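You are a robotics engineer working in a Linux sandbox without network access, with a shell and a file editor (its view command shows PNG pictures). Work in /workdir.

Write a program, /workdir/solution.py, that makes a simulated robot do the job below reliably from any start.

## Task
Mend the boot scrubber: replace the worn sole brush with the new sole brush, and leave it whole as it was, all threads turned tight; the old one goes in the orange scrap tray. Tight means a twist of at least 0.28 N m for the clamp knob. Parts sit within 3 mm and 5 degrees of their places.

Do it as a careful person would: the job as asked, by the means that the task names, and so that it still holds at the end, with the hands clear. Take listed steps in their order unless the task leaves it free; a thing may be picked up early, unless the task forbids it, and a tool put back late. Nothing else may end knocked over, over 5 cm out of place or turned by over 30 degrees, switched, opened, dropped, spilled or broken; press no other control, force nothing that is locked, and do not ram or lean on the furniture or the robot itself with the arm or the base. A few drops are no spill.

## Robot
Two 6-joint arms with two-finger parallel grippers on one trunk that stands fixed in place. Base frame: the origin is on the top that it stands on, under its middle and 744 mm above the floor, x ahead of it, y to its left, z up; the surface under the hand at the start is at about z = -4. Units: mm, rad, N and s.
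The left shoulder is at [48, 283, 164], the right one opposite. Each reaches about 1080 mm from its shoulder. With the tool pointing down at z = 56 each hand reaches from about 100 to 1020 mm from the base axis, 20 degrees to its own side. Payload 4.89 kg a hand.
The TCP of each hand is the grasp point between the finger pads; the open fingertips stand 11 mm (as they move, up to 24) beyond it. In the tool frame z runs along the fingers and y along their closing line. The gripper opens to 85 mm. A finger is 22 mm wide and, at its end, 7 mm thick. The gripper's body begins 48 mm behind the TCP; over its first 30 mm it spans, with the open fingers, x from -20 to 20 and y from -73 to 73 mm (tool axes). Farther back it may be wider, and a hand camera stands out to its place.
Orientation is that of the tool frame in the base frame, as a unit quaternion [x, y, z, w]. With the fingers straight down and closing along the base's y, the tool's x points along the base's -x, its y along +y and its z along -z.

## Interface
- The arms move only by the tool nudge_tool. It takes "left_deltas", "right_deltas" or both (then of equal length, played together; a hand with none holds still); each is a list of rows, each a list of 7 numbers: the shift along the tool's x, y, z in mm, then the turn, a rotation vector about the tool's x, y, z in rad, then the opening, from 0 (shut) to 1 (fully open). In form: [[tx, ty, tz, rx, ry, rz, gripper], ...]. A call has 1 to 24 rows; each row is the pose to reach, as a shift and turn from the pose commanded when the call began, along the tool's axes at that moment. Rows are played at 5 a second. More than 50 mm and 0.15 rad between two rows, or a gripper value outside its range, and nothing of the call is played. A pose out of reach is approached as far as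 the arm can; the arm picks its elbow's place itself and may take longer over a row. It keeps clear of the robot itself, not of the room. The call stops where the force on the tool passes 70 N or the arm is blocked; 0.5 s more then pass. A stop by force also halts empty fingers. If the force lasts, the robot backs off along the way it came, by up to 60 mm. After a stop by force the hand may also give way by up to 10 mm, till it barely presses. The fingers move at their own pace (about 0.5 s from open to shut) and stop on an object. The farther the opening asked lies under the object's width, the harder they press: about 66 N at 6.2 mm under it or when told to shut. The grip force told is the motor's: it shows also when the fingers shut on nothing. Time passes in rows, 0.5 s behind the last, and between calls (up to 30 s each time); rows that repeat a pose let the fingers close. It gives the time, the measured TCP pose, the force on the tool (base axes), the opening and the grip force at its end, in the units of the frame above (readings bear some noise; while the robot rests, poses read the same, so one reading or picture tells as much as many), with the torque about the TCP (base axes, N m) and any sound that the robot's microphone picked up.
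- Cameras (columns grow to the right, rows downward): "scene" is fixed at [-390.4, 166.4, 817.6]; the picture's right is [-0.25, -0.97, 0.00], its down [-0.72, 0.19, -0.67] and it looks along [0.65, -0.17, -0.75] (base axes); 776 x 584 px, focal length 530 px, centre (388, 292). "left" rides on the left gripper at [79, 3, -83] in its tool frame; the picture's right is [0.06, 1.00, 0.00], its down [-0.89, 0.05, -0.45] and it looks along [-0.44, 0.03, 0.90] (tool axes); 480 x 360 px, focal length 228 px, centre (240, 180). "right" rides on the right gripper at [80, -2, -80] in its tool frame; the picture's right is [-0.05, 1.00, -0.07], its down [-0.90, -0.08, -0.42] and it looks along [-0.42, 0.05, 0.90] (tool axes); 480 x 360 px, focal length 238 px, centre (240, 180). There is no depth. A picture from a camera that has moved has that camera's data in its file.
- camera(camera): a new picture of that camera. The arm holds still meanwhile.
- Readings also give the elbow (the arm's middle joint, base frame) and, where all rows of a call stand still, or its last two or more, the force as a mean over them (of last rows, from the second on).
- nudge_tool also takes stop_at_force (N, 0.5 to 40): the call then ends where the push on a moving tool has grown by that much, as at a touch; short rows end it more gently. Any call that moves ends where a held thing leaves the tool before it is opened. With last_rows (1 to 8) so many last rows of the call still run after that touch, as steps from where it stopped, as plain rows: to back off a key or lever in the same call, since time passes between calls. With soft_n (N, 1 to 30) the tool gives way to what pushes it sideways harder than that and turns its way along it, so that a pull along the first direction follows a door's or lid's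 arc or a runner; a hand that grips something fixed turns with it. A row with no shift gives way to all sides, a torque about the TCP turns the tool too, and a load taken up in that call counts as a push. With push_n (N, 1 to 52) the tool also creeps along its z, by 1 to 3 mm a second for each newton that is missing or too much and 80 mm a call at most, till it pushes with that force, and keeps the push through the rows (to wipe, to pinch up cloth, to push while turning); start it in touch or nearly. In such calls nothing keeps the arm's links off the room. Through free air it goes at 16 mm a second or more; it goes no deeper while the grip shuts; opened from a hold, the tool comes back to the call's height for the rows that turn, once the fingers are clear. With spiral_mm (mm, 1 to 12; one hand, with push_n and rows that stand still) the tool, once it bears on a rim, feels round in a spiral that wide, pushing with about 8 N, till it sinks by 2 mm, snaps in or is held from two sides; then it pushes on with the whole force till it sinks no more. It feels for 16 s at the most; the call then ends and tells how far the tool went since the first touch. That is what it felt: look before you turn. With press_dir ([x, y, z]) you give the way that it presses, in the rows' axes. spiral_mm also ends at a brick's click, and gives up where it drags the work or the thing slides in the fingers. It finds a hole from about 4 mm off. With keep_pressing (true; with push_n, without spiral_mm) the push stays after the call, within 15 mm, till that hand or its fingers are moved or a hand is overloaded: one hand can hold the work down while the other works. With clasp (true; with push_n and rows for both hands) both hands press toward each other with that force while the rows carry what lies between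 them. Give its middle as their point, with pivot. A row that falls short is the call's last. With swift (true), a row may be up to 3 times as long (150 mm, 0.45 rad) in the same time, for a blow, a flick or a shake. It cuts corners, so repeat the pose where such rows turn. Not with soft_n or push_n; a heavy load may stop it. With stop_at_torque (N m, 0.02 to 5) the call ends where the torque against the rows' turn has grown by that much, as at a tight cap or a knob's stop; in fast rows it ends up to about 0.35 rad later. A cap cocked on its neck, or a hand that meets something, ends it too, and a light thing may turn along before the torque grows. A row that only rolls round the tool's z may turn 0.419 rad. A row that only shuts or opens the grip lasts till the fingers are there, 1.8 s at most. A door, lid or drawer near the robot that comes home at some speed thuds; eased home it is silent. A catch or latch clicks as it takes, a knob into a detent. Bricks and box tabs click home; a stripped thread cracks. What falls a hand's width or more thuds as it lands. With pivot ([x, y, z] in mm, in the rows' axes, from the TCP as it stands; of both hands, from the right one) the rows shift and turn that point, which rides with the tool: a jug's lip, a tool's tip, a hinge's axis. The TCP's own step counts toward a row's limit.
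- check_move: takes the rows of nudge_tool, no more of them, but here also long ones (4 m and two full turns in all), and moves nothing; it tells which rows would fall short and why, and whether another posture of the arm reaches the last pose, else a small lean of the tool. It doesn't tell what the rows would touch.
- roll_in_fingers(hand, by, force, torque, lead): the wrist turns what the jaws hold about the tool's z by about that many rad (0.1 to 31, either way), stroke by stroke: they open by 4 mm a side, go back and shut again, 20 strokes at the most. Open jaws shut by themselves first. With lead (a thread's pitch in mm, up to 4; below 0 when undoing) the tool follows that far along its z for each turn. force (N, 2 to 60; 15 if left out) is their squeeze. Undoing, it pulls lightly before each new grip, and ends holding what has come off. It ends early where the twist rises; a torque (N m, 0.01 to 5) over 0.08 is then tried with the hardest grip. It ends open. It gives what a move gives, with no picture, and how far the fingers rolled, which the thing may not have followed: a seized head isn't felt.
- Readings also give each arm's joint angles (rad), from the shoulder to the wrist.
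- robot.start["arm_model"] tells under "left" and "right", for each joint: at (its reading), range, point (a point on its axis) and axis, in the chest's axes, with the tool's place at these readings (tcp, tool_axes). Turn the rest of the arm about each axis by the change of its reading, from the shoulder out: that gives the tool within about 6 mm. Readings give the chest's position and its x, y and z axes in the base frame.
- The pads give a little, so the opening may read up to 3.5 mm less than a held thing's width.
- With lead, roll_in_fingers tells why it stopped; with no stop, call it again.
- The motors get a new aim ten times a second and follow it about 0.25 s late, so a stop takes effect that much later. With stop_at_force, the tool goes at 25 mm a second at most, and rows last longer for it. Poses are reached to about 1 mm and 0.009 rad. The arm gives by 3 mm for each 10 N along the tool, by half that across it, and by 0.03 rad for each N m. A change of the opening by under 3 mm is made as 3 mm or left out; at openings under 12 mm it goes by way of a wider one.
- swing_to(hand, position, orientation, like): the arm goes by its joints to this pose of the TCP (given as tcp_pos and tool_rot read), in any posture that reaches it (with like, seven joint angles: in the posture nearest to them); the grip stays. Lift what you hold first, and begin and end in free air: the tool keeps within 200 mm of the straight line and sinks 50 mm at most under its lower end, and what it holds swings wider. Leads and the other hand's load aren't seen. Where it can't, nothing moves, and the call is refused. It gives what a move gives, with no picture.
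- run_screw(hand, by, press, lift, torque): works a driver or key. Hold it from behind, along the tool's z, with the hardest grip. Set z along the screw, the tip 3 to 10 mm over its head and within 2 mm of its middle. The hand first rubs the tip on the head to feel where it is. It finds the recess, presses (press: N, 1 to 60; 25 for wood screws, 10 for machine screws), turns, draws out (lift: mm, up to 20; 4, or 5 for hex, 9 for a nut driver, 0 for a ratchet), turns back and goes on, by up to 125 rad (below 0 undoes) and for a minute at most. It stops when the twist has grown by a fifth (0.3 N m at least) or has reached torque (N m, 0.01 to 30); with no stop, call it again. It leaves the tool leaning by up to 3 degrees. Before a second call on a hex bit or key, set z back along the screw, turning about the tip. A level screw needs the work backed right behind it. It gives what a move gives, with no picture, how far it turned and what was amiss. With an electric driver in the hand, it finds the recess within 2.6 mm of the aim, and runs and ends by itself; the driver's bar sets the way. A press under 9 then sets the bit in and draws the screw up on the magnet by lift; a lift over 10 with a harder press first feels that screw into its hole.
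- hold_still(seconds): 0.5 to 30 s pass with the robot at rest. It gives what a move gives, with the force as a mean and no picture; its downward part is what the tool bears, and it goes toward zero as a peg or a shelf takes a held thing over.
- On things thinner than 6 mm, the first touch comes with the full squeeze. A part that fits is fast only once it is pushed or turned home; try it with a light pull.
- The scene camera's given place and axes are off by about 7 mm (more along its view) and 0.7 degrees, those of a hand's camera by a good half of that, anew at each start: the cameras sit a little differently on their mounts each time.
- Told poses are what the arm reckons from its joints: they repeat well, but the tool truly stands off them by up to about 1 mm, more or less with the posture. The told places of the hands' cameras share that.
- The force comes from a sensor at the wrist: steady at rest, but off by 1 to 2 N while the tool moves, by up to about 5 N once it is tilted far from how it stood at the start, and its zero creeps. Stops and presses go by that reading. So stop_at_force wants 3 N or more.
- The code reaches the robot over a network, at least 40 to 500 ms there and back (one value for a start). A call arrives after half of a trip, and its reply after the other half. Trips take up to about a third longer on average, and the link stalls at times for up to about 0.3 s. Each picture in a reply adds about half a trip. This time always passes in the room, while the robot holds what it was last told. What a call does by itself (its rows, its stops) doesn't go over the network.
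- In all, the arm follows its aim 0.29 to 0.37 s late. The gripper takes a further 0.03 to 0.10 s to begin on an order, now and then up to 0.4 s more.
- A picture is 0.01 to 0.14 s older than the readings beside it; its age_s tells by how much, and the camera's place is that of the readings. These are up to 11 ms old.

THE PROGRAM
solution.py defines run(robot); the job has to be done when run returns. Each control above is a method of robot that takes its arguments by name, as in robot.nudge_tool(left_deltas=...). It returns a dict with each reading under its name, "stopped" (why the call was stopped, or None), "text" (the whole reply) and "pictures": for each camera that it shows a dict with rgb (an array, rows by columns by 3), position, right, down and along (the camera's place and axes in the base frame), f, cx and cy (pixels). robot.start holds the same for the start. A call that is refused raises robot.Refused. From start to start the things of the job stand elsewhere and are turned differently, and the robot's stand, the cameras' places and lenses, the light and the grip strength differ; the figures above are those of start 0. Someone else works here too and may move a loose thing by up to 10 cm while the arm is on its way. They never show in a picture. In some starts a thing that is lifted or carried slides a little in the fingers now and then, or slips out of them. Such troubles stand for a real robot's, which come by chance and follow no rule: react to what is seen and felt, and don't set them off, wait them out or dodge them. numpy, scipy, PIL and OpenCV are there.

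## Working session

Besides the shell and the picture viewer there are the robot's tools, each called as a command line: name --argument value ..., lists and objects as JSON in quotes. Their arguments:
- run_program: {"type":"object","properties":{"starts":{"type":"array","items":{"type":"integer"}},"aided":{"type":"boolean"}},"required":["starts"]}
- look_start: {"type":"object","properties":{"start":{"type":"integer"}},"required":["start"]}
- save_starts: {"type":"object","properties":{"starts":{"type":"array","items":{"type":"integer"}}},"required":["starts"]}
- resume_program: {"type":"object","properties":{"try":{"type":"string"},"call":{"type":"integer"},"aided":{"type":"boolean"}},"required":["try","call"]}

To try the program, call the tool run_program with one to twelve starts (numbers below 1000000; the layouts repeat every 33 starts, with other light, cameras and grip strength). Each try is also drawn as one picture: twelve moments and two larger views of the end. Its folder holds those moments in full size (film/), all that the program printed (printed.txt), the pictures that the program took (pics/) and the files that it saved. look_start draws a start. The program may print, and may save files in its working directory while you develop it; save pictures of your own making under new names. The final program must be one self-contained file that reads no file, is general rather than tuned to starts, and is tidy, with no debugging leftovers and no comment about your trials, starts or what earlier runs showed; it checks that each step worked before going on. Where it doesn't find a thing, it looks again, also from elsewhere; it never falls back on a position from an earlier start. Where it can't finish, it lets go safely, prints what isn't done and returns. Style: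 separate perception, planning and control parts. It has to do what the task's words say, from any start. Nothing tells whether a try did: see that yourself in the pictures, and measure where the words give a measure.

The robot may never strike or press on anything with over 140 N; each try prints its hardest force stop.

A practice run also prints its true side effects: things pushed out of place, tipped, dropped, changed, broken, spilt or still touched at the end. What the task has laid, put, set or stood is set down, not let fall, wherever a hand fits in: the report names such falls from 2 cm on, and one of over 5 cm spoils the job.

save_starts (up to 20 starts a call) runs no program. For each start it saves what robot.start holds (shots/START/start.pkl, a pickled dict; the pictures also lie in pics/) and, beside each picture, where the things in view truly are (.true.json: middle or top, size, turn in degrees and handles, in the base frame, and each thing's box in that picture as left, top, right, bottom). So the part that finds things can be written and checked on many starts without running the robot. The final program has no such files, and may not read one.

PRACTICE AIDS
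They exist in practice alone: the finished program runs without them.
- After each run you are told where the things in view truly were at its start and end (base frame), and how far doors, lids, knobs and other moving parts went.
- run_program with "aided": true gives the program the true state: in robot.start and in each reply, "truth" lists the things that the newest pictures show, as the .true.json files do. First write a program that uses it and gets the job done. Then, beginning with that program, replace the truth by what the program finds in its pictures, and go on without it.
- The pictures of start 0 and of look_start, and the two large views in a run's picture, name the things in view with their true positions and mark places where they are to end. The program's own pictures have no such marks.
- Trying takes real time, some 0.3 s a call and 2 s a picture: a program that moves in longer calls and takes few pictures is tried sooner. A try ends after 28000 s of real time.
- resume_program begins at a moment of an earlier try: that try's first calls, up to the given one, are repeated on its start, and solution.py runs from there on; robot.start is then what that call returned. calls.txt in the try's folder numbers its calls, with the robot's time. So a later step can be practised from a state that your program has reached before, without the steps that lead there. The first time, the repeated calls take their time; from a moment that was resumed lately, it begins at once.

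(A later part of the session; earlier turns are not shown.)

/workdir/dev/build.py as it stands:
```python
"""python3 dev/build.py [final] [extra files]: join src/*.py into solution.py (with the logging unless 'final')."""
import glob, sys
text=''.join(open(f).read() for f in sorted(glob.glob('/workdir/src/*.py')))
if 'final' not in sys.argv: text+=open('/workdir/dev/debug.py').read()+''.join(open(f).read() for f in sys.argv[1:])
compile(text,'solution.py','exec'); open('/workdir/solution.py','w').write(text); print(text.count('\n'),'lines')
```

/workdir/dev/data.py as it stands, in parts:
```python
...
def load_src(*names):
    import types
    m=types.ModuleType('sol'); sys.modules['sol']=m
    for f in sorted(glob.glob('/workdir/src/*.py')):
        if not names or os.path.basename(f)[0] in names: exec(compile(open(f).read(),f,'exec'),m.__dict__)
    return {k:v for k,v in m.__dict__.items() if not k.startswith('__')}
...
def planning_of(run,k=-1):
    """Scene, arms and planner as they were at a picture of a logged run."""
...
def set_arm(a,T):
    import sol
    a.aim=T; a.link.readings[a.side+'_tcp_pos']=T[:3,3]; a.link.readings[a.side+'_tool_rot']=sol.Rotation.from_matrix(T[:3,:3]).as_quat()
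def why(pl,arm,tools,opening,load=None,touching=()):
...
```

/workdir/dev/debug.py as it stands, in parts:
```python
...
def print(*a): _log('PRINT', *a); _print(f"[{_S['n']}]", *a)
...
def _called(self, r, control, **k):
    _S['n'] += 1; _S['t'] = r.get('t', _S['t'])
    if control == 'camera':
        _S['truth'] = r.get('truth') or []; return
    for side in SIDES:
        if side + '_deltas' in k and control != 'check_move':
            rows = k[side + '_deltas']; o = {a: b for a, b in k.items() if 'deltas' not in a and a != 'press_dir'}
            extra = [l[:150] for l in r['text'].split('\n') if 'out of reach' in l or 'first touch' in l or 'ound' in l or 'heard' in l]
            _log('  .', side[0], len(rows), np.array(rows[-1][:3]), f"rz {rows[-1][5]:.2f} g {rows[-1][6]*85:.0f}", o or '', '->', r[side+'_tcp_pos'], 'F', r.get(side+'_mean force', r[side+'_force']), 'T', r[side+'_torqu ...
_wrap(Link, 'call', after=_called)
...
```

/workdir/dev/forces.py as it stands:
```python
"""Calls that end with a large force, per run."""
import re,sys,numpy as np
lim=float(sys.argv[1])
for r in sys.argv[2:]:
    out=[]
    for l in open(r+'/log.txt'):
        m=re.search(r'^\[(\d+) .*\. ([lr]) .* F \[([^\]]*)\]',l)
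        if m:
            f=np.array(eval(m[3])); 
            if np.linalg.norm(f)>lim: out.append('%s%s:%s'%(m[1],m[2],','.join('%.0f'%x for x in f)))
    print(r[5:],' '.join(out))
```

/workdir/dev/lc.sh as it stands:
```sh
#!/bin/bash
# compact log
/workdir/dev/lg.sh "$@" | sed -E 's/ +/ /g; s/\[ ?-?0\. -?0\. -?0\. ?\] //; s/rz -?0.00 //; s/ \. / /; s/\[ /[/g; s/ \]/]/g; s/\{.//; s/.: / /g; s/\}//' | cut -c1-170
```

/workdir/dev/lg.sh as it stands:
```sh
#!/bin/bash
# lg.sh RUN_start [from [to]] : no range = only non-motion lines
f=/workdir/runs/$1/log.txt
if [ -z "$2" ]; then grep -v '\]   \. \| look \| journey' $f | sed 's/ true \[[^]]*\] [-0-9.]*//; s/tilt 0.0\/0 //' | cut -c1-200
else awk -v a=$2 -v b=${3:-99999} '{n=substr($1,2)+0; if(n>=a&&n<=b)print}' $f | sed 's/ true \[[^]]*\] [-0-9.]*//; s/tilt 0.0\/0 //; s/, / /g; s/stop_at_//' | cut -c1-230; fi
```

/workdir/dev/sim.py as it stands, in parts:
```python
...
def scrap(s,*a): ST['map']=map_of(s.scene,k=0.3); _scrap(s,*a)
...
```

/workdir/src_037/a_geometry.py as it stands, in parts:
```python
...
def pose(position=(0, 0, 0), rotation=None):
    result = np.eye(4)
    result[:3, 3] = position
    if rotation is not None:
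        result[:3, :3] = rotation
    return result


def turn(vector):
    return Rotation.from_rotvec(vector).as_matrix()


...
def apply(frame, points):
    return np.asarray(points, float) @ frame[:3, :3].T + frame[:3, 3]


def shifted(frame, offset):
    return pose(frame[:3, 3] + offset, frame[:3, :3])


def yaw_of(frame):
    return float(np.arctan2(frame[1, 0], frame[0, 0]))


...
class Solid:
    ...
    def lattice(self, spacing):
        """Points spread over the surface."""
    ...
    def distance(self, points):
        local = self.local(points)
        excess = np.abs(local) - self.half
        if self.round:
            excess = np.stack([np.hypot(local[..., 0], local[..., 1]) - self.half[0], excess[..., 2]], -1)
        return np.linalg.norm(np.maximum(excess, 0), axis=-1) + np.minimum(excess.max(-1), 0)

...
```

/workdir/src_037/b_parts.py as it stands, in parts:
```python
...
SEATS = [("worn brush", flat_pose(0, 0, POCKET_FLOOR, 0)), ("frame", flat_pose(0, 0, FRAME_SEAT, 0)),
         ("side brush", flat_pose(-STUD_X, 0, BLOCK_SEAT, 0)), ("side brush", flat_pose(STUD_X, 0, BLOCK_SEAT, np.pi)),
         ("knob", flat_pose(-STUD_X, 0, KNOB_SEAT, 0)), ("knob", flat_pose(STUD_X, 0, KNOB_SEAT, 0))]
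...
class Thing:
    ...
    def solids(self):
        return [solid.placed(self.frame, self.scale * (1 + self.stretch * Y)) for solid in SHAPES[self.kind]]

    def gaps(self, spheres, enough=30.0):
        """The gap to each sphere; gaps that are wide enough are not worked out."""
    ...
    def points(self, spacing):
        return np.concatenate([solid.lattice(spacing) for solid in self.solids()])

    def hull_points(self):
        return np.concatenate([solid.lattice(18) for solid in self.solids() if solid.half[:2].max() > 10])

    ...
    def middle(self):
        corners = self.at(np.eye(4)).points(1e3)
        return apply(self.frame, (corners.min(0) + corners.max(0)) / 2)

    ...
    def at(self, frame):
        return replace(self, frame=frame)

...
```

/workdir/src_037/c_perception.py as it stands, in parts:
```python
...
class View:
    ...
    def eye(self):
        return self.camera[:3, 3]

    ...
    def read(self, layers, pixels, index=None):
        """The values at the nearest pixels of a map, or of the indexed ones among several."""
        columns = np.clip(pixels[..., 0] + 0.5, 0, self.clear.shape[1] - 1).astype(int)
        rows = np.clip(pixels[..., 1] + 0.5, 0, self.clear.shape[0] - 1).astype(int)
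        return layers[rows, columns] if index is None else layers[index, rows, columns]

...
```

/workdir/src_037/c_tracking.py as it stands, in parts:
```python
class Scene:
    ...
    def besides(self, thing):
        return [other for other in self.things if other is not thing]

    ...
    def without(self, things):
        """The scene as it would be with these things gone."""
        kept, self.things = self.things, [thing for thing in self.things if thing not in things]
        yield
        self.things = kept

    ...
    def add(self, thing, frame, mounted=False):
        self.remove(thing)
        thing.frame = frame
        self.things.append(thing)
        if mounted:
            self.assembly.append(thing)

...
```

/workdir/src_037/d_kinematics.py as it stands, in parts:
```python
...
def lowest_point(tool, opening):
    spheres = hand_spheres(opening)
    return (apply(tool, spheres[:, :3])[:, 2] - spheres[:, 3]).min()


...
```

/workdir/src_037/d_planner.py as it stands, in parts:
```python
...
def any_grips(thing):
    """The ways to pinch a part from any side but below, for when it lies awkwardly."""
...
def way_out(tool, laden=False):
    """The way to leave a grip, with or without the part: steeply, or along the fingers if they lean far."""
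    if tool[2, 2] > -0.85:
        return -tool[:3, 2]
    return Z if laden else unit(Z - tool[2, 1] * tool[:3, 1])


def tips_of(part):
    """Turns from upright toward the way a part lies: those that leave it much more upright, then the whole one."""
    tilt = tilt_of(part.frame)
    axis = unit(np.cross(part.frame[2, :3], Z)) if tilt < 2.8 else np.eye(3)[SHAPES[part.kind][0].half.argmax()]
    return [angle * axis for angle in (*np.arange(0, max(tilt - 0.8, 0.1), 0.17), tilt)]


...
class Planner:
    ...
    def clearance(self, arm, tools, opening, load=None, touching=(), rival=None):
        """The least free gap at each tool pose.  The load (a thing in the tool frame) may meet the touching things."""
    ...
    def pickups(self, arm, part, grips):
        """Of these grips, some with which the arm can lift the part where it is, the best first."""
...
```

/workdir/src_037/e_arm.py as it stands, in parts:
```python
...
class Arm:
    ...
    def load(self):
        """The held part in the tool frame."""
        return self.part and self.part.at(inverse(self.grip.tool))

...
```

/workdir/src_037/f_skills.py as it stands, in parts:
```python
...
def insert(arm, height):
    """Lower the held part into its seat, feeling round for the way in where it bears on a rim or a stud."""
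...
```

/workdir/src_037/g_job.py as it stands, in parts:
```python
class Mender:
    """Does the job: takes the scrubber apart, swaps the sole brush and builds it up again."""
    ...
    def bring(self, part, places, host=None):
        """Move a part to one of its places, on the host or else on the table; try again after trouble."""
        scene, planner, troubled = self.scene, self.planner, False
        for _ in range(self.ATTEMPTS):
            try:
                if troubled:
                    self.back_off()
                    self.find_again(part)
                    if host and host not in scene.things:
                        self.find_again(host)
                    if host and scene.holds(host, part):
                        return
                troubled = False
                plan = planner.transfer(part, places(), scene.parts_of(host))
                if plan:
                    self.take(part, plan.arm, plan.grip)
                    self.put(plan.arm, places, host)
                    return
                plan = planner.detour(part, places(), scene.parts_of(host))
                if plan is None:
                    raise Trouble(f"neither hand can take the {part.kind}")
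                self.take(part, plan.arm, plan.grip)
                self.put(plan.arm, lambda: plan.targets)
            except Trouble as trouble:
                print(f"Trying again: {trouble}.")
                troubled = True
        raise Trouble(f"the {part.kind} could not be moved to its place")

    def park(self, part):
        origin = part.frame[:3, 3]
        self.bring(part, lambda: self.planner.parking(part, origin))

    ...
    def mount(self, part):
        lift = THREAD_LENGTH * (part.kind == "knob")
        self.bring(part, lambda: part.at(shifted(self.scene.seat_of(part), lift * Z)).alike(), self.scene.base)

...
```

```bash
cd /workdir && dev/lc.sh 037_start1008 232 252 | cut -c1-200; echo; grep -a -n "force on the tool\|blocked" runs/037_start1001/log.txt | cut -c1-120 | head; python3 dev/forces.py 30 runs/037_start1001; cat dev/ov.py; ls runs/037_start1008/pics | tail -6
```

```text
[232 519s] r 13 [-69.6 -502.7 32.2] rz -0.44 g 85 -> [408.5 -438.3 202.9] F [0.8 -0.1 -0.2] T [0.03 0.12 0.0] w 85.1 0.1 
[233 519s] look right
[233 519s] track True side brush at [400.5 -424.6 30.] yaw 119.8 tilt 0.0 sup 0.92 83
[234 521s] r 4 [0.4 -1.3 106.] g 49 -> [408.9 -439.4 96.9] F [0.3 -0.2 0.0] T [0.04 0.04 0.0] w 49.1 0.1 
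[235 522s] r 1 [-0.1 0.2 0.] g 49 -> [409.0 -439.5 96.8] F [0.3 -0.3 -0.1] T [0.05 0.02 -0.01] w 49.1 0.3 
[236 524s] r 4 [0. 0. 19.3] g 49 force 7 -> [408.4 -439.7 77.2] F [0.3 -0.4 -0.3] T [0.06 0.03 0.0] w 49.1 0.0 
[237 524s] look right
[237 524s] track True side brush at [400.6 -424.4 30.] yaw 119.9 tilt 0.0 sup 0.93 129
[238 526s] r 2 g 0 -> [408.7 -439.8 77.3] F [0.03 -0.19 0.06] T [-0.03 0.08 0.02] w 36.0 92.2 
[239 528s] r 5 [0. 0. -125.] g 0 -> [409.2 -439.5 202.5] F [0.7 -0.2 -3.0] T [0.01 0.09 -0.01] w 36.0 91.7 
[240 528s] look right
[240 528s] held side brush at [400.6 -424.8 155.1] yaw 119.8 tilt 0.3
[240 528s] journey right [313.8 -141.9 230.4] [[1] [1] [2 53 2]] 0.1s
[241 531s] r 8 [-65.5 305.2 -27.8] rz 0.43 g 0 -> [334.4 -168.7 228.2] F [0.1 -0.4 -0.5] T [0.08 0.01 0.0] w 0.0 74.6 stopped in row 7 (right hand the held thing hear thu
[241 531s] PRINT Trying agai the side brush slipped out of the fingers.
[242 532s] r 2 g 8 -> [334.4 -168.6 228.3] F [0.48 -0.46 -0.43] T [0.09 0.04 0.01] w 7.9 0.1 
[243 534s] r 4 [-0. 0. -20.] g 8 force 30 -> [334.3 -168.6 248.0] F [0.7 0.0 -0.3] T [0.01 0.09 -0.02] w 7.9 0.2 
[243 534s] journey right [308. -165.6 206.5] [[1] [1] [2 17 2]] 0.0s
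[244 535s] l 1 [0. -0.2 -0.1] g 10 -> [354.1 360.4 399.9] F [-0.7 0.1 0.1] T [-0.01 -0.12 0.0] w 10.1 0.0 
[245 536s] r 4 [25.8 6.7 41.6] rz -0.36 g 85 -> [308.0 -165.5 206.5] F [0.5 -0.2 -0.4] T [0.05 0.06 0.0] w 85.1 0.1 
[246 536s] look right
[246 536s] journey right [333.1 -180. 206.5] [[1] [1] [2 25 2]] 0.0s
[247 539s] r 8 [-14.9 -24.7 2.3] rz -1.09 g 85 -> [333.2 -179.9 206.2] F [0.4 -0.5 -1.2] T [0.11 0.05 0.0] w 85.1 0.1 
[248 539s] look right
[248 539s] journey right [333.1 -124.7 206.5] [[1] [1] [2 61 2]] 0.0s
[249 544s] r 21 [-35.1 -1.4 4.9] rz 2.24 g 85 -> [333.9 -144.7 206.7] F [0.5 -0.5 -0.1] T [0.09 0.04 -0.01] w 85.1 0.0 
[250 547s] r 9 [12.2 15.6 -0.8] rz 0.96 g 85 -> [332.9 -125.2 206.4] F [0.9 -0.1 -0.1] T [0.01 0.1 -0.01] w 85.1 0.0 
[251 547s] look right
[251 547s] assembly None base at [305.8 -41.6 52.4] yaw -85.0 tilt 0.0 len 273.9 sup 0.74 266
[251 547s] identify True 3 side brush at [369.8 -209.9 21.8] yaw 101.5 tilt 38.0 sup 0.94 211 7.2s
[251 547s] PLAN side brush None 0.1s
[251 547s] PLAN side brush None 1.0s
[251 547s] DETOUR side brush None 1.3s
[251 547s] PRINT Trying agai neither hand can take the side brush.
[252 557s] r 2 g 85 -> [332.9 -125.2 206.3] F [0.72 -0.22 -0.2] T [0.02 0.07 0.0] w 85.1 0.0 

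037_start1001 
"""python3 dev/ov.py RUN_startN n1 n2 ... : overlays of believed things before the picture"""
import sys; sys.path.insert(0,'/workdir/dev')
from data import *
globals().update(load_src())
ims=[]; run=None
for a in sys.argv[1:]:
    if '_' in a: run=a; continue
    s=shots_of(run,[int(a.rstrip('c'))])[0]
    ims.append(cv2.resize(class_picture(s.view),None,fx=1.5,fy=1.5) if a.endswith('c') else overlay(s.view,[t for t in s.things if t.kind not in('mast',)]+([s.load] if s.load else []),k=1.5))
tile(ims,min(2,len(ims)))
359_right.json
359_right.png
361_right.json
361_right.png
364_right.json
364_right.png
```

View /workdir/runs/037_start1008/film.png

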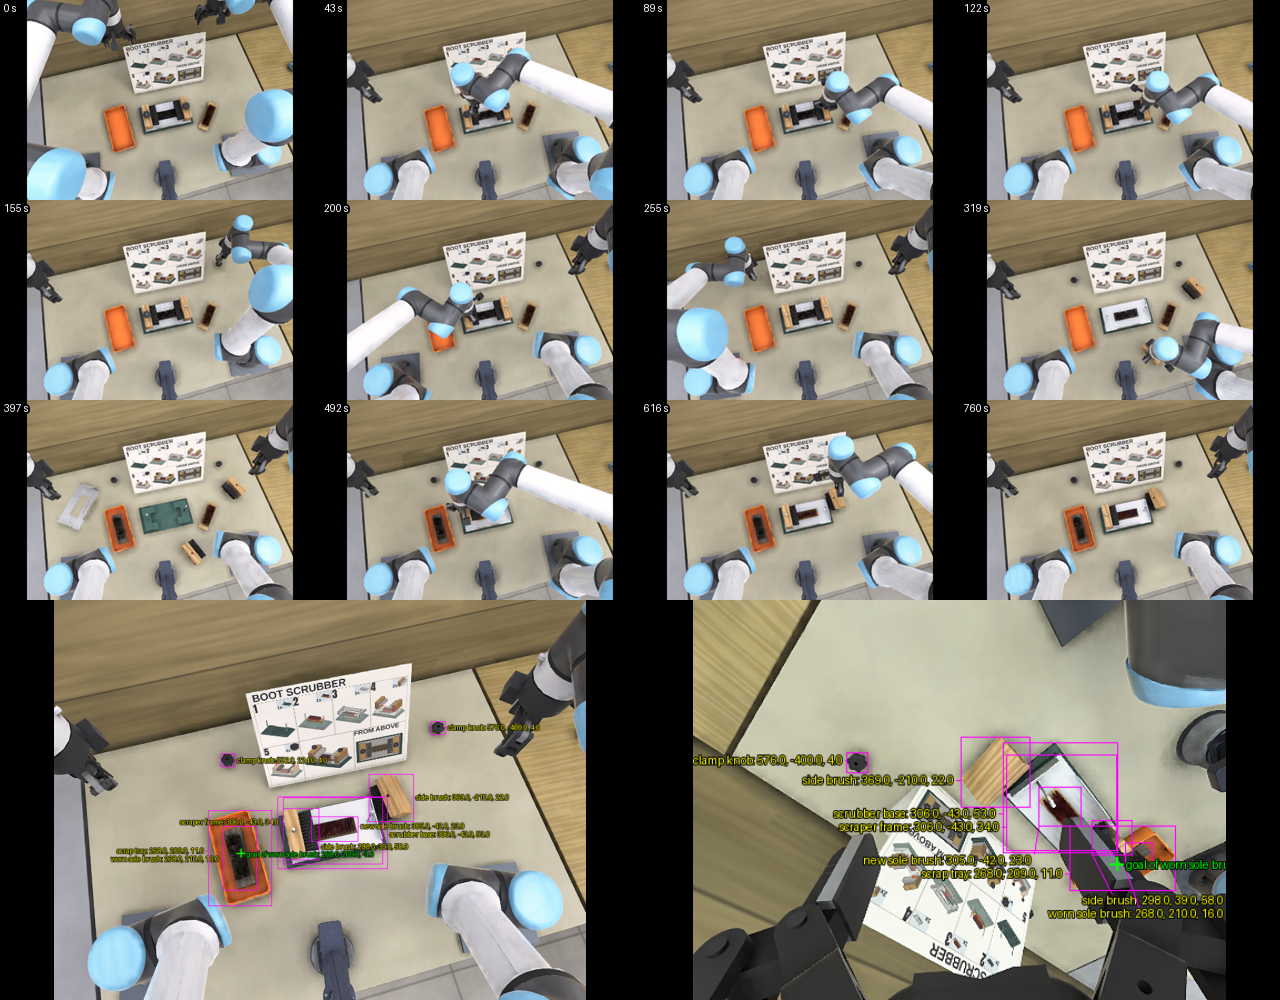

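```bash
cd /workdir && python3 dev/ov.py 037_start1008 246 248 && cat > dev/t33.py <<'EOF'
"""Why a part has no detour: t33.py RUN kind [picture index]"""
import sys,collections; sys.path.insert(0,'/workdir/dev')
from data import *
globals().update(load_src()); np.set_printoptions(precision=1,suppress=True)
sc,arms,pl=planning_of(sys.argv[1],int(sys.argv[3]) if sys.argv[3:] else -1)
part=Thing('side brush',np.eye(4),sc.base.scale,SEATS[3][1]).laid(np.array([369.8,-209.9,sc.ground.height]),turn(np.radians(101.5)*Z)@turn(np.radians(38)*Y)); sc.add(part,part.frame)
print([(t.kind,t.middle) for t in sc.things])
grips=any_grips(part); print(len(grips),[np.degrees(np.linalg.norm(t)).round() for t in tips_of(part)])
for tip in tips_of(part):
    laid=part.laid(np.zeros(3),turn(tip)).frame
    us=[g for g in grips if (laid@g.tool)[2,2]<-0.3 and lowest_point(laid@g.tool,g.width)>0.5]
    print('tip',tip,len(us),collections.Counter(round(g.width) for g in us))
    for a in arms:
        C=collections.Counter((round(g.width),tuple(k for k,v in why(pl,a,[part.frame@g.tool],g.opening).items() if v<=0.5)) for g in us); print(a.side,C.most_common(8))
        print('  pickups',collections.Counter(round(g.width) for g in pl.pickups(a,part,us)))
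        for g in [g for g in us if pl.clearance(a,[part.frame@g.tool],g.opening)[0]>0.5][::6][:8]:
            tool=part.frame@g.tool; R=np.linspace(0,125,9)
            e=why(pl,a,[shifted(tool,r*way_out(tool)) for r in R],g.opening)
            with sc.without([part]): f=why(pl,a,[shifted(tool,r*way_out(tool,True)) for r in R],g.width,part.at(inverse(g.tool)),[sc.base])
            print('    w%.0f'%g.width,tool[:3,2],'empty',e,'full',f)
EOF
python3 dev/t33.py 037_start1008 x | cut -c1-420; grep -a -n "stopped in" runs/037_start1001/log.txt | grep -av "stop_at_force\|spiral" | cut -c1-260
```

```text
[('mast', array([-39.1,   0. , 485.3])), ('leaflet', array([563.7, -76.4, 128.1])), ('base', array([305.7, -41.3,  52.4])), ('knob', array([ 576.8, -399.2,    3.6])), ('knob', array([551.4, 223.1,   3.6])), ('tray', array([267.4, 210.5,  10.3])), ('worn brush', array([267.6, 210.7,  10.9])), ('new brush', array([305.6, -41.2,  21.5])), ('frame', array([306.2, -43.2,  33.3])), ('side brush', array([297.4,  40.3,  57.9
1496 [np.float64(0.0), np.float64(38.0)]
tip [ 0.  0. -0.] 782 Counter({36: 782})
left [((36, ()), 97), ((36, ('base2',)), 62), ((36, ('side brush10',)), 61), ((36, ('table', 'base2', 'frame8', 'side brush9', 'side brush10')), 48), ((36, ('frame8', 'side brush10')), 45), ((36, ('leaflet1', 'side brush10')), 44), ((36, ('base2', 'side brush10')), 39), ((36, ('base2', 'frame8', 'side brush10')), 39)]
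  pickups Counter()
    w36 [ 0.8 -0.3 -0.6] empty {'mast0': -25.7, 'side brush9': 1.7} full {'mast0': -25.7, 'frame8': -1.7, 'side brush9': 1.7}
    w36 [ 0.6 -0.4 -0.7] empty {} full {'frame8': -1.7}
    w36 [ 0.6 -0.4 -0.7] empty {} full {'frame8': -1.7}
    w36 [ 0.4 -0.5 -0.8] empty {} full {'frame8': -1.0}
    w36 [ 0.4 -0.5 -0.8] empty {} full {'frame8': -1.0}
    w36 [ 0.1 -0.6 -0.8] empty {} full {'frame8': -0.5}
    w36 [ 0.1 -0.6 -0.8] empty {} full {'frame8': -0.5}
    w36 [ 0.1 -0.6 -0.8] empty {'side brush10': 1.1} full {'frame8': -0.5}
right [((36, ()), 94), ((36, ('base2',)), 75), ((36, ('side brush10',)), 66), ((36, ('base2', 'frame8', 'side brush10')), 62), ((36, ('table', 'base2', 'frame8', 'side brush10')), 61), ((36, ('leaflet1', 'side brush10')), 49), ((36, ('frame8', 'side brush10')), 48), ((36, ('leaflet1',)), 45)]
  pickups Counter()
    w36 [ 0.8 -0.3 -0.6] empty {} full {'frame8': -1.7}
    w36 [ 0.6 -0.4 -0.7] empty {} full {'frame8': -1.7}
    w36 [ 0.4 -0.5 -0.8] empty {} full {'frame8': -1.0}
    w36 [ 0.4 -0.5 -0.8] empty {} full {'frame8': -1.0}
    w36 [ 0.4 -0.5 -0.8] empty {} full {'frame8': -1.0}
    w36 [ 0.1 -0.6 -0.8] empty {} full {'frame8': -0.5}
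    w36 [ 0.1 -0.6 -0.8] empty {'side brush10': 1.1} full {'frame8': -0.5}
    w36 [ 0.1 -0.6 -0.8] empty {} full {'frame8': -0.5}
tip [ 0.   0.7 -0. ] 1496 Counter({36: 828, 76: 334, 30: 334})
left [((36, ()), 97), ((30, ('table', 'side brush10')), 82), ((76, ('reach', 'table', 'leaflet1', 'side brush10')), 74), ((76, ('reach', 'table', 'side brush10')), 64), ((36, ('base2',)), 62), ((36, ('side brush10',)), 61), ((76, ('reach', 'side brush10')), 50), ((36, ('table', 'base2', 'frame8', 'side brush9', 'side brush10')), 48)]
  pickups Counter()
    w36 [ 0.8 -0.3 -0.6] empty {'mast0': -25.7, 'side brush9': 1.7} full {'mast0': -25.7, 'frame8': -1.7, 'side brush9': 1.7}
    w36 [ 0.6 -0.4 -0.7] empty {} full {'frame8': -1.7}
    w36 [ 0.6 -0.4 -0.7] empty {} full {'frame8': -1.7}
    w36 [ 0.4 -0.5 -0.8] empty {} full {'frame8': -1.0}
    w36 [ 0.4 -0.5 -0.8] empty {} full {'frame8': -1.0}
    w36 [ 0.1 -0.6 -0.8] empty {} full {'frame8': -0.5}
    w36 [ 0.1 -0.6 -0.8] empty {} full {'frame8': -0.5}
    w36 [ 0.1 -0.6 -0.8] empty {'side brush10': 1.1} full {'frame8': -0.5}
right [((36, ()), 94), ((76, ()), 83), ((36, ('base2',)), 75), ((30, ('table', 'side brush10')), 71), ((36, ('side brush10',)), 66), ((36, ('table', 'base2', 'frame8', 'side brush10')), 64), ((36, ('base2', 'frame8', 'side brush10')), 62), ((36, ('leaflet1', 'side brush10')), 55)]
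  pickups Counter({76: 7})
    w36 [ 0.8 -0.3 -0.6] empty {} full {'frame8': -1.7}
    w36 [ 0.6 -0.4 -0.7] empty {} full {'frame8': -1.7}
    w36 [ 0.4 -0.5 -0.8] empty {} full {'frame8': -1.0}
    w36 [ 0.4 -0.5 -0.8] empty {} full {'frame8': -1.0}
    w36 [ 0.4 -0.5 -0.8] empty {} full {'frame8': -1.0}
    w36 [ 0.1 -0.6 -0.8] empty {} full {'frame8': -0.5}
    w36 [ 0.1 -0.6 -0.8] empty {'side brush10': 1.1} full {'frame8': -0.5}
    w36 [ 0.1 -0.6 -0.8] empty {} full {'frame8': -0.5}
399:[280 751s]   . l 19 [0.  0.  1.1] rz -0.68 g 38 {'stop_at_torque': 0.15} -> [261.0, 46.6, 144.5] F [-3.1, 2.4, 5.8] T [0.27, 0.41, -0.34] w 42.0 29.2 stopped in row 15 (left hand): the torque gre
451:[320 873s]   . r 19 [0.  0.  1.1] rz -0.68 g 38 {'stop_at_torque': 0.15} -> [295.9, -178.9, 144.3] F [-1.1, -2.6, 4.2] T [-0.25, 0.63, -0.29] w 42.0 28.6 stopped in row 15 (right hand): the torque gr
```

View /workdir/view/a.png

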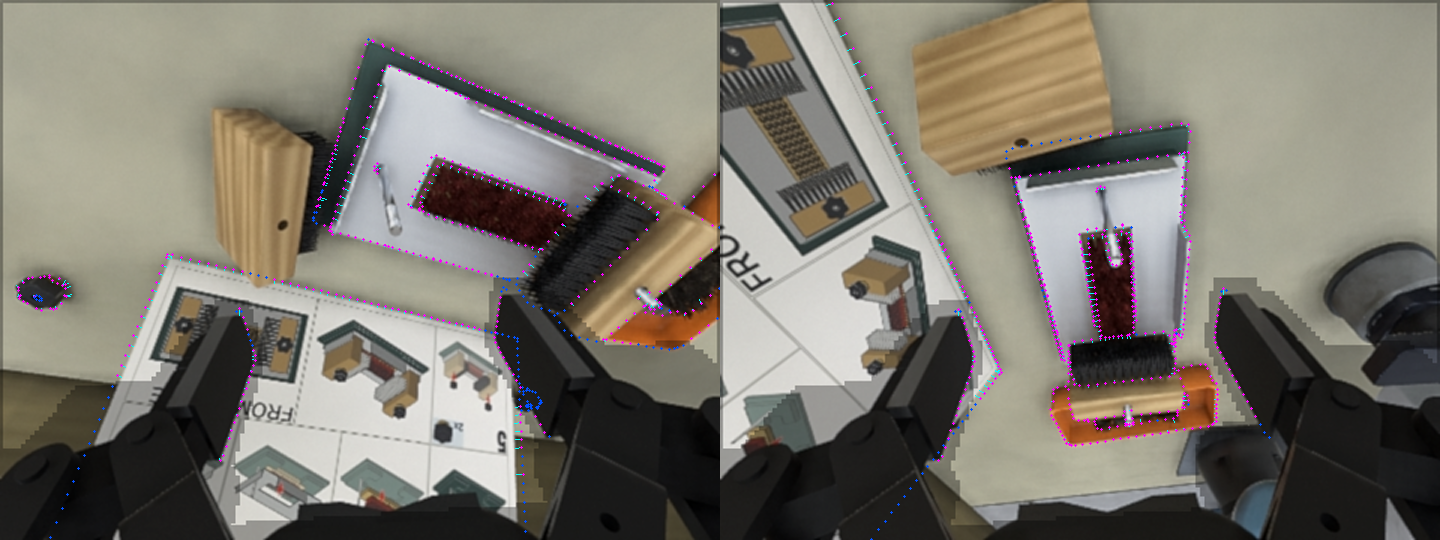

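```bash
cd /workdir && grep -a "stopped\|hear" runs/037_start1001/log.txt | sed -E 's/ +/ /g' | cut -c1-230; grep -a -i "force\|stop" runs/037_start1001/calls.txt | head -3; cat dev/sim.py; ls dev
```

```text
[52 184s] . r 9 [ 0. 0. 18.] rz -0.00 g 0 {'stop_at_force': 3.5} -> [100.9, -149.4, 26.9] F [-0.4, -0.2, 1.8] T [0.06, -0.09, 0.01] w 42.0 72.4 stopped in row 7 (right hand): the force on t
[85 290s] . l 9 [ 0. 0. 18.] rz 0.00 g 0 {'stop_at_force': 3.5} -> [525.1, 174.6, 26.8] F [-0.3, 0.6, 0.7] T [-0.12, -0.05, 0.01] w 42.0 73.0 stopped in row 7 (left hand): the force on th
[104 328s] . r 9 [ 0. 0. 18.] rz -0.00 g 0 {'stop_at_force': 8.5} -> [375.1, -493.8, 91.2] F [0.6, -0.3, -2.0] T [-0.03, 0.0, -0.02] w 41.1 76.9 stopped in row 7 (right hand): the force on t
[125 371s] . l 9 [ 0. 0. 18.] rz -0.00 g 0 {'stop_at_force': 8.5} -> [24.9, 193.9, 90.5] F [-0.2, 1.0, -2.2] T [-0.09, 0.03, 0.01] w 41.1 76.4 stopped in row 8 (left hand): the force on th
[146 416s] . l 9 [ 0. 0. 18.] rz -0.00 g 0 {'stop_at_force': 6.5} -> [375.8, 325.5, 31.8] F [0.1, 0.1, -3.6] T [-0.25, 0.0, 0.02] w 3.3 72.1 stopped in row 7 (left hand): the force on th
[164 453s] . l 9 [-4.5 -0. 17.4] rz 0.00 g 0 {'stop_at_force': 5.5} -> [289.1, 181.7, 27.0] F [-1.5, 0.6, 0.0] T [0.0, -0.37, 0.01] w 56.4 76.8 stopped in row 6 (left hand): the force on th
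[183 493s] . r 7 [-3.2 -0. 12.6] rz 0.00 g 0 {'stop_at_force': 7.5} -> [280.0, -70.0, 49.6] F [0.4, -0.4, 2.3] T [0.26, 0.22, 0.04] w 56.4 76.0 stopped in row 7 (right hand): the force on t
[184 501s] . r 2 [ 0. 0. -0.] rz -0.00 g 0 {'push_n': 9.5, 'spiral_mm': 6} -> [279.3, -71.8, 35.9] F [-1.13, -0.9, 6.21] T [0.18, 0.15, 0.05] w 56.4 76.1 stopped in row 2 (right hand): it sank and be the right tool went since the 
[185 503s] . r 5 [-2.1 -0. 8.3] rz -0.00 g 0 {'stop_at_force': 7.5} -> [279.4, -72.1, 35.8] F [0.9, -0.5, 0.9] T [0.16, 0.13, 0.0] w 56.4 76.2 stopped in row 4 (right hand): the force on t
[208 556s] . l 8 [-0. 0. 16.] rz 0.00 g 0 {'stop_at_force': 8.5} -> [205.9, -76.5, 60.1] F [0.1, 0.0, -2.1] T [-0.3, 0.08, 0.02] w 3.3 72.3 stopped in row 8 (left hand): the force on th
[226 595s] . l 8 [ 0. 0. 16.] rz -0.00 g 0 {'stop_at_force': 10.5} -> [260.4, 45.5, 123.5] F [3.3, 1.0, -3.4] T [-0.16, -0.34, 0.01] w 41.1 76.0 stopped in row 8 (left hand): the force on th
[248 640s] . r 8 [ 0. -0. 16.] rz 0.00 g 0 {'stop_at_force': 10.5} -> [296.4, -177.8, 122.7] F [0.6, -0.2, -1.3] T [-0.01, 0.09, -0.01] w 41.1 75.9 stopped in row 7 (right hand): the force on t
[266 676s] . l 8 [ 0. 0. 14.8] rz 0.00 g 0 {'stop_at_force': 5.5} -> [260.9, 45.7, 152.6] F [-2.3, 2.0, 3.4] T [-0.13, -0.15, 0.0] w 42.0 76.0 stopped in row 5 (left hand): the force on th
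[280 751s] . l 19 [0. 0. 1.1] rz -0.68 g 38 {'stop_at_torque': 0.15} -> [261.0, 46.6, 144.5] F [-3.1, 2.4, 5.8] T [0.27, 0.41, -0.34] w 42.0 29.2 stopped in row 15 (left hand): the torque gre
[306 801s] . r 8 [-0. 0. 14.8] rz -0.00 g 0 {'stop_at_force': 5.5} -> [296.3, -178.2, 153.4] F [0.2, -1.1, 1.2] T [0.1, 0.08, 0.02] w 42.0 76.4 stopped in row 5 (right hand): the force on t
[320 873s] . r 19 [0. 0. 1.1] rz -0.68 g 38 {'stop_at_torque': 0.15} -> [295.9, -178.9, 144.3] F [-1.1, -2.6, 4.2] T [-0.25, 0.63, -0.29] w 42.0 28.6 stopped in row 15 (right hand): the torque gr
"""Runs the job's planning on a surveyed scene with a make-believe robot: python3 dev/sim.py [-v] runs..."""
import sys,time; sys.path.insert(0,'/workdir/dev')
from data import *
globals().update(load_src()); import sol
V='-v' in sys.argv; np.set_printoptions(precision=0,suppress=True)
def fake_play(self,tools,openings=None,**o):
    op=np.broadcast_to(self.opening if openings is None else openings,len(tools)); set_arm(self,tools[-1]); self.opening=float(op[-1])
    self.link.readings[self.side+'_width']=max(self.opening,self.grip.width if self.part else 0); ST['rows']+=len(tools)
    assert self.kinematics.solve(tools)[1].all(),'out of reach'
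    return {'stopped':None}
sol.Arm.play=fake_play
def fake_squeeze(arm,grip): arm.opening=0.; arm.link.readings[arm.side+'_width']=grip.width
sol.squeeze=fake_squeeze
sol.lower_onto=lambda arm,h,*a:arm.play([shifted(arm.aim,(h-arm.aim[2,3])*Z)]) and True
sol.insert=lambda arm,h:sol.lower_onto(arm,h)
sol.KnobTurner.undo=sol.KnobTurner.run_down=lambda s,*a:ST['log'].append('(%.1f)'%(s.yaws[1]-s.yaws[0])) or 0.6
sol.Mender.look=lambda s,a:None
sol.Mender.find_again=lambda s,t:tilt_of(t.frame)<0.6 and t not in s.scene.assembly and s.scene.add(t,t.laid(np.append(t.middle[:2],s.scene.ground.height),turn(yaw_of(t.frame)*Z)).frame)
sol.Scene.track=lambda *a,**k:True
sol.Scene.track_held=lambda s,v,t,*a:t
_take=sol.Mender.take
def take(s,part,arm,grip): ST['log'].append(f"{part.kind[:2]}:{arm.side[0]}{grip.cost:.0f}".rstrip('0') if grip.cost==0 else f"{part.kind[:2]}:{arm.side[0]}{grip.cost:.0f}"); _take(s,part,arm,grip)
sol.Mender.take=take
_scrap=sol.Mender.scrap
def scrap(s,*a): ST['map']=map_of(s.scene,k=0.3); _scrap(s,*a)
sol.Mender.scrap=scrap
sol.print=lambda *a:ST['log'].append('['+' '.join(map(str,a))+']')
def simulate(run,change=None):
    global ST; ST={'rows':0,'log':[],'map':None}; t=time.time()
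    m=Mender.__new__(Mender); m.to_do=[0]*9; recs=pickle.load(open(f'/workdir/runs/{run}/views.pkl','rb'))
    k=next(i for i,r in enumerate(recs) if any(x[0]=='new brush' for x in r['things']))
    m.scene,m.arms,m.planner=planning_of(run,k); m.link=m.arms[0].link
    for p,(_,seat) in zip(m.scene.assembly[1:],SEATS): p.seat=seat
    get=lambda k:next(t for t in m.scene.things if t.kind==k)
    if change: change(m)
    m.survey=lambda:(get('tray'),get('new brush'))
    try: m.mend(); ok='OK  '
    except (Trouble,AssertionError) as e: ok='FAIL'; ST['log'].append(str(e)); ST['map']=map_of(m.scene,k=0.3)
    print(run,ok,ST['rows'],'rows %.0fs'%(time.time()-t),' '.join(ST['log'])[:400],flush=True); return m,ST
if __name__=='__main__':
    maps=[simulate(r.split('/')[-1])[1]['map'] for r in sys.argv[1:] if r[0]!='-']
    tile(maps,4)
build.py
calib.py
chat.py
crop.py
data.py
debug.py
e1.py
e2.py
e3.py
e4.py
e5.py
e6.py
e7.py
ed.py
forces.py
ins.py
lc.sh
lg.sh
lib0.py
list.py
mont.py
moved.py
ov.py
sim.py
smoke.py
t1.py
t10.py
t11.py
t12.py
t13.py
t14.py
t15.py
t16.py
t17.py
t18.py
t19.py
t2.py
t20.py
t21.py
t22.py
t23.py
t24.py
t25.py
t26.py
t27.py
t28.py
t29.py
t3.py
t30.py
t31.py
t32.py
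t33.py
t4.py
t5.py
t6.py
t7.py
t8.py
t9.py
t_col.py
t_col2.py
t_kin.py
t_start.py
tq.sh
x_body.py
x_probe.py
x_survey.py
x_torque.py
```

```bash
cd /workdir && sed -i "s/(r\['stopped'\] or '')\[:45\]/(r['stopped'] or '').replace('stopped in row', 'stopped').replace(' hand): the', ')').replace('force on the tool', 'F')[:60]/" dev/debug.py && cat > dev/slips.py <<'EOF'
"""Where slipped parts came to rest."""
import re,sys
for r in sys.argv[1:]:
    try: L=open(r+'/log.txt').read().split('\n')
    except OSError: continue
    for i,l in enumerate(L):
        if 'slipped out' in l and 'Trying' in l:
            kind=re.search(r'the (.*) slipped',l)[1]; at=re.search(r'-> (\[.*?\])',L[i-1]); t=int(l.split()[1][:-2])
            g=next((x for x in L[i::-1] if re.search(r' [lr] 2 .* g 0  ->',x)),None)
            f=next((x for x in L[i:] if 'identify True' in x),'')
            print(r[5:],kind,at and at[1],'held %ds'%(t-int(g.split()[1][:-2])) if g else '',re.sub(r' +',' ',re.sub(r'.*?(seated|$)','\\1',f,1)[:6]+' '+re.sub(r'.*'+kind+r'( err \[.*?\] yaw \S+)?| sup.*','',f)))
EOF
python3 dev/slips.py runs/02[3-9]_* runs/03[4-7]_*
```

```text
025_start2 frame [190.6, -32.8, 92.5] held 2s  
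027_start10 knob [317.7, -54.2, 156.2] held 1s  
027_start2 side brush [52.5, -190.7, 188.9] held 1s  
027_start7 frame [375.7, 388.2, 138.7] held 2s  
027_start9 frame [500.7, -456.2, 342.0] held 5s  
028_start13 frame [519.1, 208.5, 159.7] held 2s  tilt 0.4/0 true [568.0, 182.0, 15.0] -120.0
028_start14 frame [186.3, -162.2, 93.9] held 2s seated tilt 0.4/0 true [258.0, -171.0, 41.0] -97.0
028_start14 new brush [432.2, -460.6, 120.5] held 2s  tilt 0.0/0 true [431.0, -461.0, 16.0] -10.0
028_start14 side brush [444.9, -22.6, 193.1] held 1s  tilt 178.4/0 true [439.0, -36.0, 37.0] 178.0
028_start17 side brush [126.4, -166.6, 207.0] held 2s  tilt 88.6/90 true [119.0, -219.0, 31.0] -84.0
029_start21 side brush [192.7, -123.1, 196.7] held 2s  tilt 38.4/40 true [137.0, -122.0, 22.0] 179.0
029_start21 side brush [101.3, -122.4, 93.8] held 2s  tilt 39.0/40 true [115.0, -122.0, 22.0] -180.0
034_start30 frame [183.2, -27.2, 88.0] held 2s seated tilt 0.0/0 true [250.0, -14.0, 34.0] -79.0
034_start30 side brush [1.1, 192.8, 204.9] held 2s  tilt 90.1/90 true [0.0, 268.0, 28.0] 87.0
034_start31 frame [474.4, -493.8, 164.2] held 2s  tilt 0.0/0 true [473.0, -457.0, 13.0] -1.0
036_start103 new brush [215.3, -299.8, 124.8] held 2s  tilt 0.0/0 true [227.0, -316.0, 19.0] 40.0
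036_start106 side brush [270.6, -116.9, 152.8] held 2s seated tilt 0.0/0 true [269.0, -100.0, 62.0] 96.0
036_start106 frame [375.0, 411.6, 163.8] held 2s  tilt 0.0/0 true [366.0, 412.0, 13.0] 3.0
036_start109 frame [411.6, 275.5, 143.6] held 2s  tilt 0.0/0 true [462.0, 275.0, 7.0] -89.0
036_start121 side brush [292.1, -501.0, 98.8] held 16s  tilt 0.0/0 true [299.0, -500.0, 37.0] 179.0
036_start30 side brush [316.1, -464.8, 205.3] held 3s  tilt 0.0/0 true [324.0, -448.0, 31.0] 59.0
037_start1000 new brush [252.2, -436.5, 114.0] held 2s  at [ 239. -416.8 9.2] yaw -59.6 tilt 0.0
037_start1003 new brush [288.6, -121.2, 59.4] held 21s seated at [ 286.7 -127.9 27.8] yaw -107.9 tilt 0.0
037_start1004 worn brush [258.6, -163.2, 53.1] held 2s seated at [ 258.1 -169.4 25.2] yaw -96.2 tilt 0.0
037_start1008 side brush [334.4, -168.7, 228.2] held 5s  at [ 369.8 -209.9 21.8] yaw 101.5 tilt 38.0
037_start1010 side brush [643.1, 200.6, 214.8] held 10s  at [611. 189. 31.8] yaw 174.9 tilt 38.7/workdir/dev/slips.py:11: DeprecationWarning: 'count' is passed as positional argument
  print(r[5:],kind,at and at[1],'held %ds'%(t-int(g.split()[1][:-2])) if g else '',re.sub(r' +',' ',re.sub(r'.*?(seated|$)','\\1',f,1)[:6]+' '+re.sub(r'.*'+kind+r'( err \[.*?\] yaw \S+)?| sup.*','',f)))
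```

```bash
cd /workdir && cat > dev/falls.py <<'EOF'
"""Offline planner test on made-up resting poses: falls.py make N seed | falls.py run FILE [indices]"""
import sys; sys.path.insert(0,'/workdir/dev')
import sim; from sim import *
from scipy.optimize import minimize
COM={'side brush':(3,0,41),'knob':(0,0,13),'frame':(0,-4,5),'new brush':(0,0,12),'worn brush':(0,0,10)}
def com(p): return apply(p.frame,np.multiply(COM[p.kind],p.scale))
def settle(part,sc,spring=0.02):
    near=[s for t in sc.besides(part) for s in t.solids() if s.distance(part.middle[None])[0]<np.linalg.norm(np.ptp(part.points(1e3),axis=0))/2+40 and s.colour!='black']
    P=part.at(np.eye(4)).points(9 if near else 12); own=[s for s in part.at(np.eye(4)).solids() if s.colour!='black']
    Q=np.concatenate([s.lattice(9) for s in near if s.half.min()<6 and s.half.max()<200]+[np.full((1,3),9e3)]); Q=Q[(np.linalg.norm(Q-part.middle,axis=1)<170)|(Q[:,0]>8e3)]
    def pen(F):
        p=apply(F,P); d=np.min([p[:,2]-sc.ground.height]+[s.distance(p) for s in near],0); q=apply(inverse(F),Q)
        return np.minimum(np.concatenate([d,np.min([s.distance(q) for s in own],0)]),0)
    F=part.frame
    while pen(shifted(F,-1.5*Z)).min()>-0.5: F=shifted(F,-1.5*Z)
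    for _ in range(30):
        c=com(part.at(F)); G=lambda x:pose(c+x[:3],turn(x[3:]/40))@shifted(F,-c)
        E=lambda x:x[2]+0.5*(pen(G(x))**2).sum()+spring*(x[0]**2+x[1]**2+x[5]**2)
        r=minimize(E,np.zeros(6),method='SLSQP',bounds=[(-4,4)]*2+[(-2,2)]+[(-4,4)]*3,options=dict(maxiter=15))
        if r.fun>E(np.zeros(6))-(0.25 if near else 0.03): break
        F=G(r.x)
    return F
REST={'side brush':[0*X,0*X,.66*Y,.66*Y,.66*Y,np.pi/2*X,-np.pi/2*X,-np.pi/2*Y,-np.pi/2*Y,np.pi*Y,np.pi/2*Y],'knob':[0*X,0*X,np.pi*X,np.pi*X,1.1*X],
      'frame':[0*X],'new brush':[0*X,0*X,0*X,1.7*X,np.pi*X],'worn brush':[0*X,0*X,0*X,1.7*X,np.pi*X]}
def world(run,k):
    m=Mender.__new__(Mender); m.scene,m.arms,m.planner=planning_of(run,k); m.link=m.arms[0].link; return m
def make(n,seed):
    rng=np.random.default_rng(seed); out=[]; runs=[r.split('/')[-1] for r in sorted(glob.glob('/workdir/runs/03[4679]_*')+glob.glob('/workdir/runs/038_*'))]
    while len(out)<n:
        run=rng.choice(runs); recs=pickle.load(open(f'/workdir/runs/{run}/views.pkl','rb'))
        kind=rng.choice(list(REST),p=[.45,.15,.15,.15,.1])
        ks=[i for i in range(1,len(recs)-1) if recs[i]['load'] and recs[i]['load'][0]==kind and not recs[i-1]['load'] and recs[i+1]['load']]
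        if not ks: continue
        k=int(rng.choice(ks)); a,b=recs[k],recs[k+1]; sc=world(run,k).scene
        seat=next(s for kk,s in SEATS if kk==kind.replace('new','worn') and not any(t.seat is not None and t.kind==kind and np.allclose(t.seat,s) for t in sc.things))
        part=Thing(str(kind),np.eye(4),a['load'][2],seat); ends=[part.at(r['tool']@r['load'][1]) for r in (a,b)]
        u=rng.choice([0,rng.random(),rng.random()]); spot=ends[0].middle*(1-u)+ends[1].middle*u+rng.normal(0,15 if kind=='frame' else 40,3); spot[2]=sc.ground.height+150
        tip=REST[kind][rng.integers(len(REST[kind]))]
        part=part.laid(spot,turn((yaw_of(ends[0].frame)+rng.normal(0,0.2 if kind=='frame' and not u else 1.5))*Z)@turn(tip))
        if min(t.gaps(np.pad(part.points(10),((0,0),(0,1)))).min() for t in sc.things)<0 or min(np.linalg.norm(part.points(10)[:,:2]-(48,y),axis=1).min() for y in(283,-283))<72: continue
        F=settle(part,sc); out.append((str(run),k,part.kind,F,part.scale,seat))
    pickle.dump(out,open(f'/workdir/dev/falls{seed}.pkl','wb'))
def refind(s,t):
    if t not in s.scene.assembly and t.kind in COM and getattr(t,'moved',False): t.moved=False; s.scene.add(t,settle(t,s.scene))
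sol.Mender.find_again=refind
_put=sol.Mender.put
def put(s,arm,*a): arm.part.moved=True; _put(s,arm,*a)
sol.Mender.put=put
def setup(case):
    run,k,kind,F,scale,seat=case; m=world(run,k); part=Thing(kind,F,scale,seat); m.scene.add(part,F)
    for arm in m.arms:
        if arm.aim[2,3]<300: set_arm(arm,shifted(arm.aim,(300-arm.aim[2,3])*Z))
    return m,part
def trial(i,case):
    sim.ST=ST={'rows':0,'log':[]}; t=time.time(); m,part=setup(case); sc=m.scene; kind=part.kind; m.ATTEMPTS=5
    hull=np.pad(part.hull_points(),((0,0),(0,1)))
    info=f"{i} {case[0][9:]} {kind} {part.middle[:2]} z{part.bottom-sc.ground.height:.0f} up{np.round(part.frame[2,:3]*9).astype(int)} near {','.join(t.kind[:4] for t in sc.besides(part) if t.gaps(hull).min()<25)}"
    try:
        if kind=='worn brush': m.scrap(part,next(t for t in sc.things if t.kind=='tray'))
        elif kind=='new brush' or any(t.kind=='new brush' for t in sc.assembly): m.mount(part)
        else: m.park(part)
        ok='OK'
    except (Trouble,AssertionError) as e: ok='FAIL'; ST['log'].append(str(e)[:20])
    log=[x.replace('Trying again: ','').replace('the '+kind,'')[:22] for x,_ in itertools.groupby(ST['log'])]
    print(ok,re.sub(' +',' ',info),'%.0fs'%(time.time()-t),' '.join(log)[:130],flush=True)
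if __name__=='__main__':
    if sys.argv[1]=='make': make(int(sys.argv[2]),int(sys.argv[3]))
    else:
        for i,c in enumerate(pickle.load(open(f'/workdir/dev/falls{sys.argv[2]}.pkl','rb'))):
            if not sys.argv[3:] or str(i) in sys.argv[3:]: trial(i,c)
EOF
export OMP_NUM_THREADS=1 OPENBLAS_NUM_THREADS=1; time python3 dev/falls.py make 6 9 && time python3 dev/falls.py run 9
```

```text
FAIL 0 118 side brush [ 147. -153.] z-0 up[ 0 0 -9] near base,fram 11s si:r33 [ has not stayed as it [neither hand can take  could
OK 1 1005 knob [275. 126.] z107 up[0 8 5] near base,side 2s kn:r
OK 2 1010 frame [ 393. -428.] z-0 up[-1 0 9] near leaf,new  2s fr:r
FAIL 3 1011 knob [ 316. -320.] z-1 up[0 8 5] near new  10s [neither hand can take  could not b
OK 4 36 side brush [259. 95.] z0 up[ 0 -9 0] near base,fram,tray 3s si:l100
OK 5 30 new brush [ 362. -300.] z0 up[0 0 9] near side 2s ne:r
real	0m9.352s
user	0m9.128s
sys	0m0.144s

real	0m30.073s
user	0m29.499s
sys	0m0.572s
```

```bash
cd /workdir && export OMP_NUM_THREADS=1 OPENBLAS_NUM_THREADS=1; for s in 1 2; do (python3 dev/falls.py make 100 $s && python3 dev/falls.py run $s > /tmp/falls$s.txt 2>&1) & done; wait; cat /tmp/falls[12].txt | awk '{print $1,$4}' | sort | uniq -c
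```

```text
Still running in the background as job /tmp/bash_jobs.1000/2bce3e0d4459 (pid 11438).
```

```bash
cd /workdir && sleep 200; cat /tmp/falls[12].txt | awk '{print $1,$4}' | sort | uniq -c; grep -h FAIL /tmp/falls[12].txt | sed 's/\[neither hand can take/NOGRIP/; s/ could.*//; s/\[ has not stayed as it/>/g; s/ brush//' | cut -c1-130
```

```text
      2 FAIL knob
      1 FAIL new
     11 FAIL side
      4 FAIL worn
     15 OK frame
     12 OK knob
      3 OK new
     31 OK side
      9 OK worn
FAIL 1 118 side [ 142. -190.] z0 up[-9 0 0] near  5s NOGRIP 
FAIL 4 99 side [246. 223.] z-0 up[6 0 7] near leaf,base,fram 34s NOGRIP 
FAIL 6 36 side [171. -3.] z-0 up[-9 0 0] near base,worn,fram 5s NOGRIP 
FAIL 3 30 side [ 77. 142.] z-0 up[ 0 0 -9] near base 10s si:l33 > NOGRIP 
FAIL 4 30 knob [283. 26.] z-1 up[0 8 5] near base,new ,fram 10s NOGRIP 
FAIL 9 24 worn [217. -49.] z-0 up[0 0 9] near base 103s NOGRIP 
FAIL 10 109 side [ 212. -103.] z-0 up[-4 0 -8] near base,fram 16s NOGRIP 
FAIL 15 1002 knob [322. 62.] z-0 up[ 0 0 -9] near  74s kn:l367 > kn:r267 [there is no free way  kn:r432 [there is no free way  kn:
FAIL 17 109 worn [279. 21.] z-0 up[0 0 9] near base,tray 424s NOGRIP 
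FAIL 21 23 worn [198. 67.] z41 up[ 2 -1 -9] near base 1s NOGRIP 
FAIL 22 1010 side [197. -4.] z0 up[ 0 0 -9] near base,fram,side 10s si:l77 > NOGRIP 
FAIL 23 30 side [183. 384.] z-0 up[ 0 0 -9] near mast 16s si:l634 > NOGRIP 
FAIL 34 23 side [140. 111.] z-0 up[ 0 0 -9] near base,new ,fram 57s si:l35 > NOGRIP 
FAIL 53 99 side [ 679. -243.] z-0 up[-6 0 7] near  4s NOGRIP 
FAIL 64 1009 new [257. 35.] z-0 up[0 5 7] near base 3s NOGRIP 
FAIL 69 106 side [266. 40.] z14 up[-8 -5 0] near base,worn,fram 111s si:l472 [there is no free way  
FAIL 71 103 worn [245. 54.] z-0 up[0 9 0] near base 73s wo:r69 > wo:l [there is no free way  wo:l [there is no free way  wo:l100 [
FAIL 72 36 side [647. 55.] z-0 up[ 0 0 -9] near  4s NOGRIP 
```

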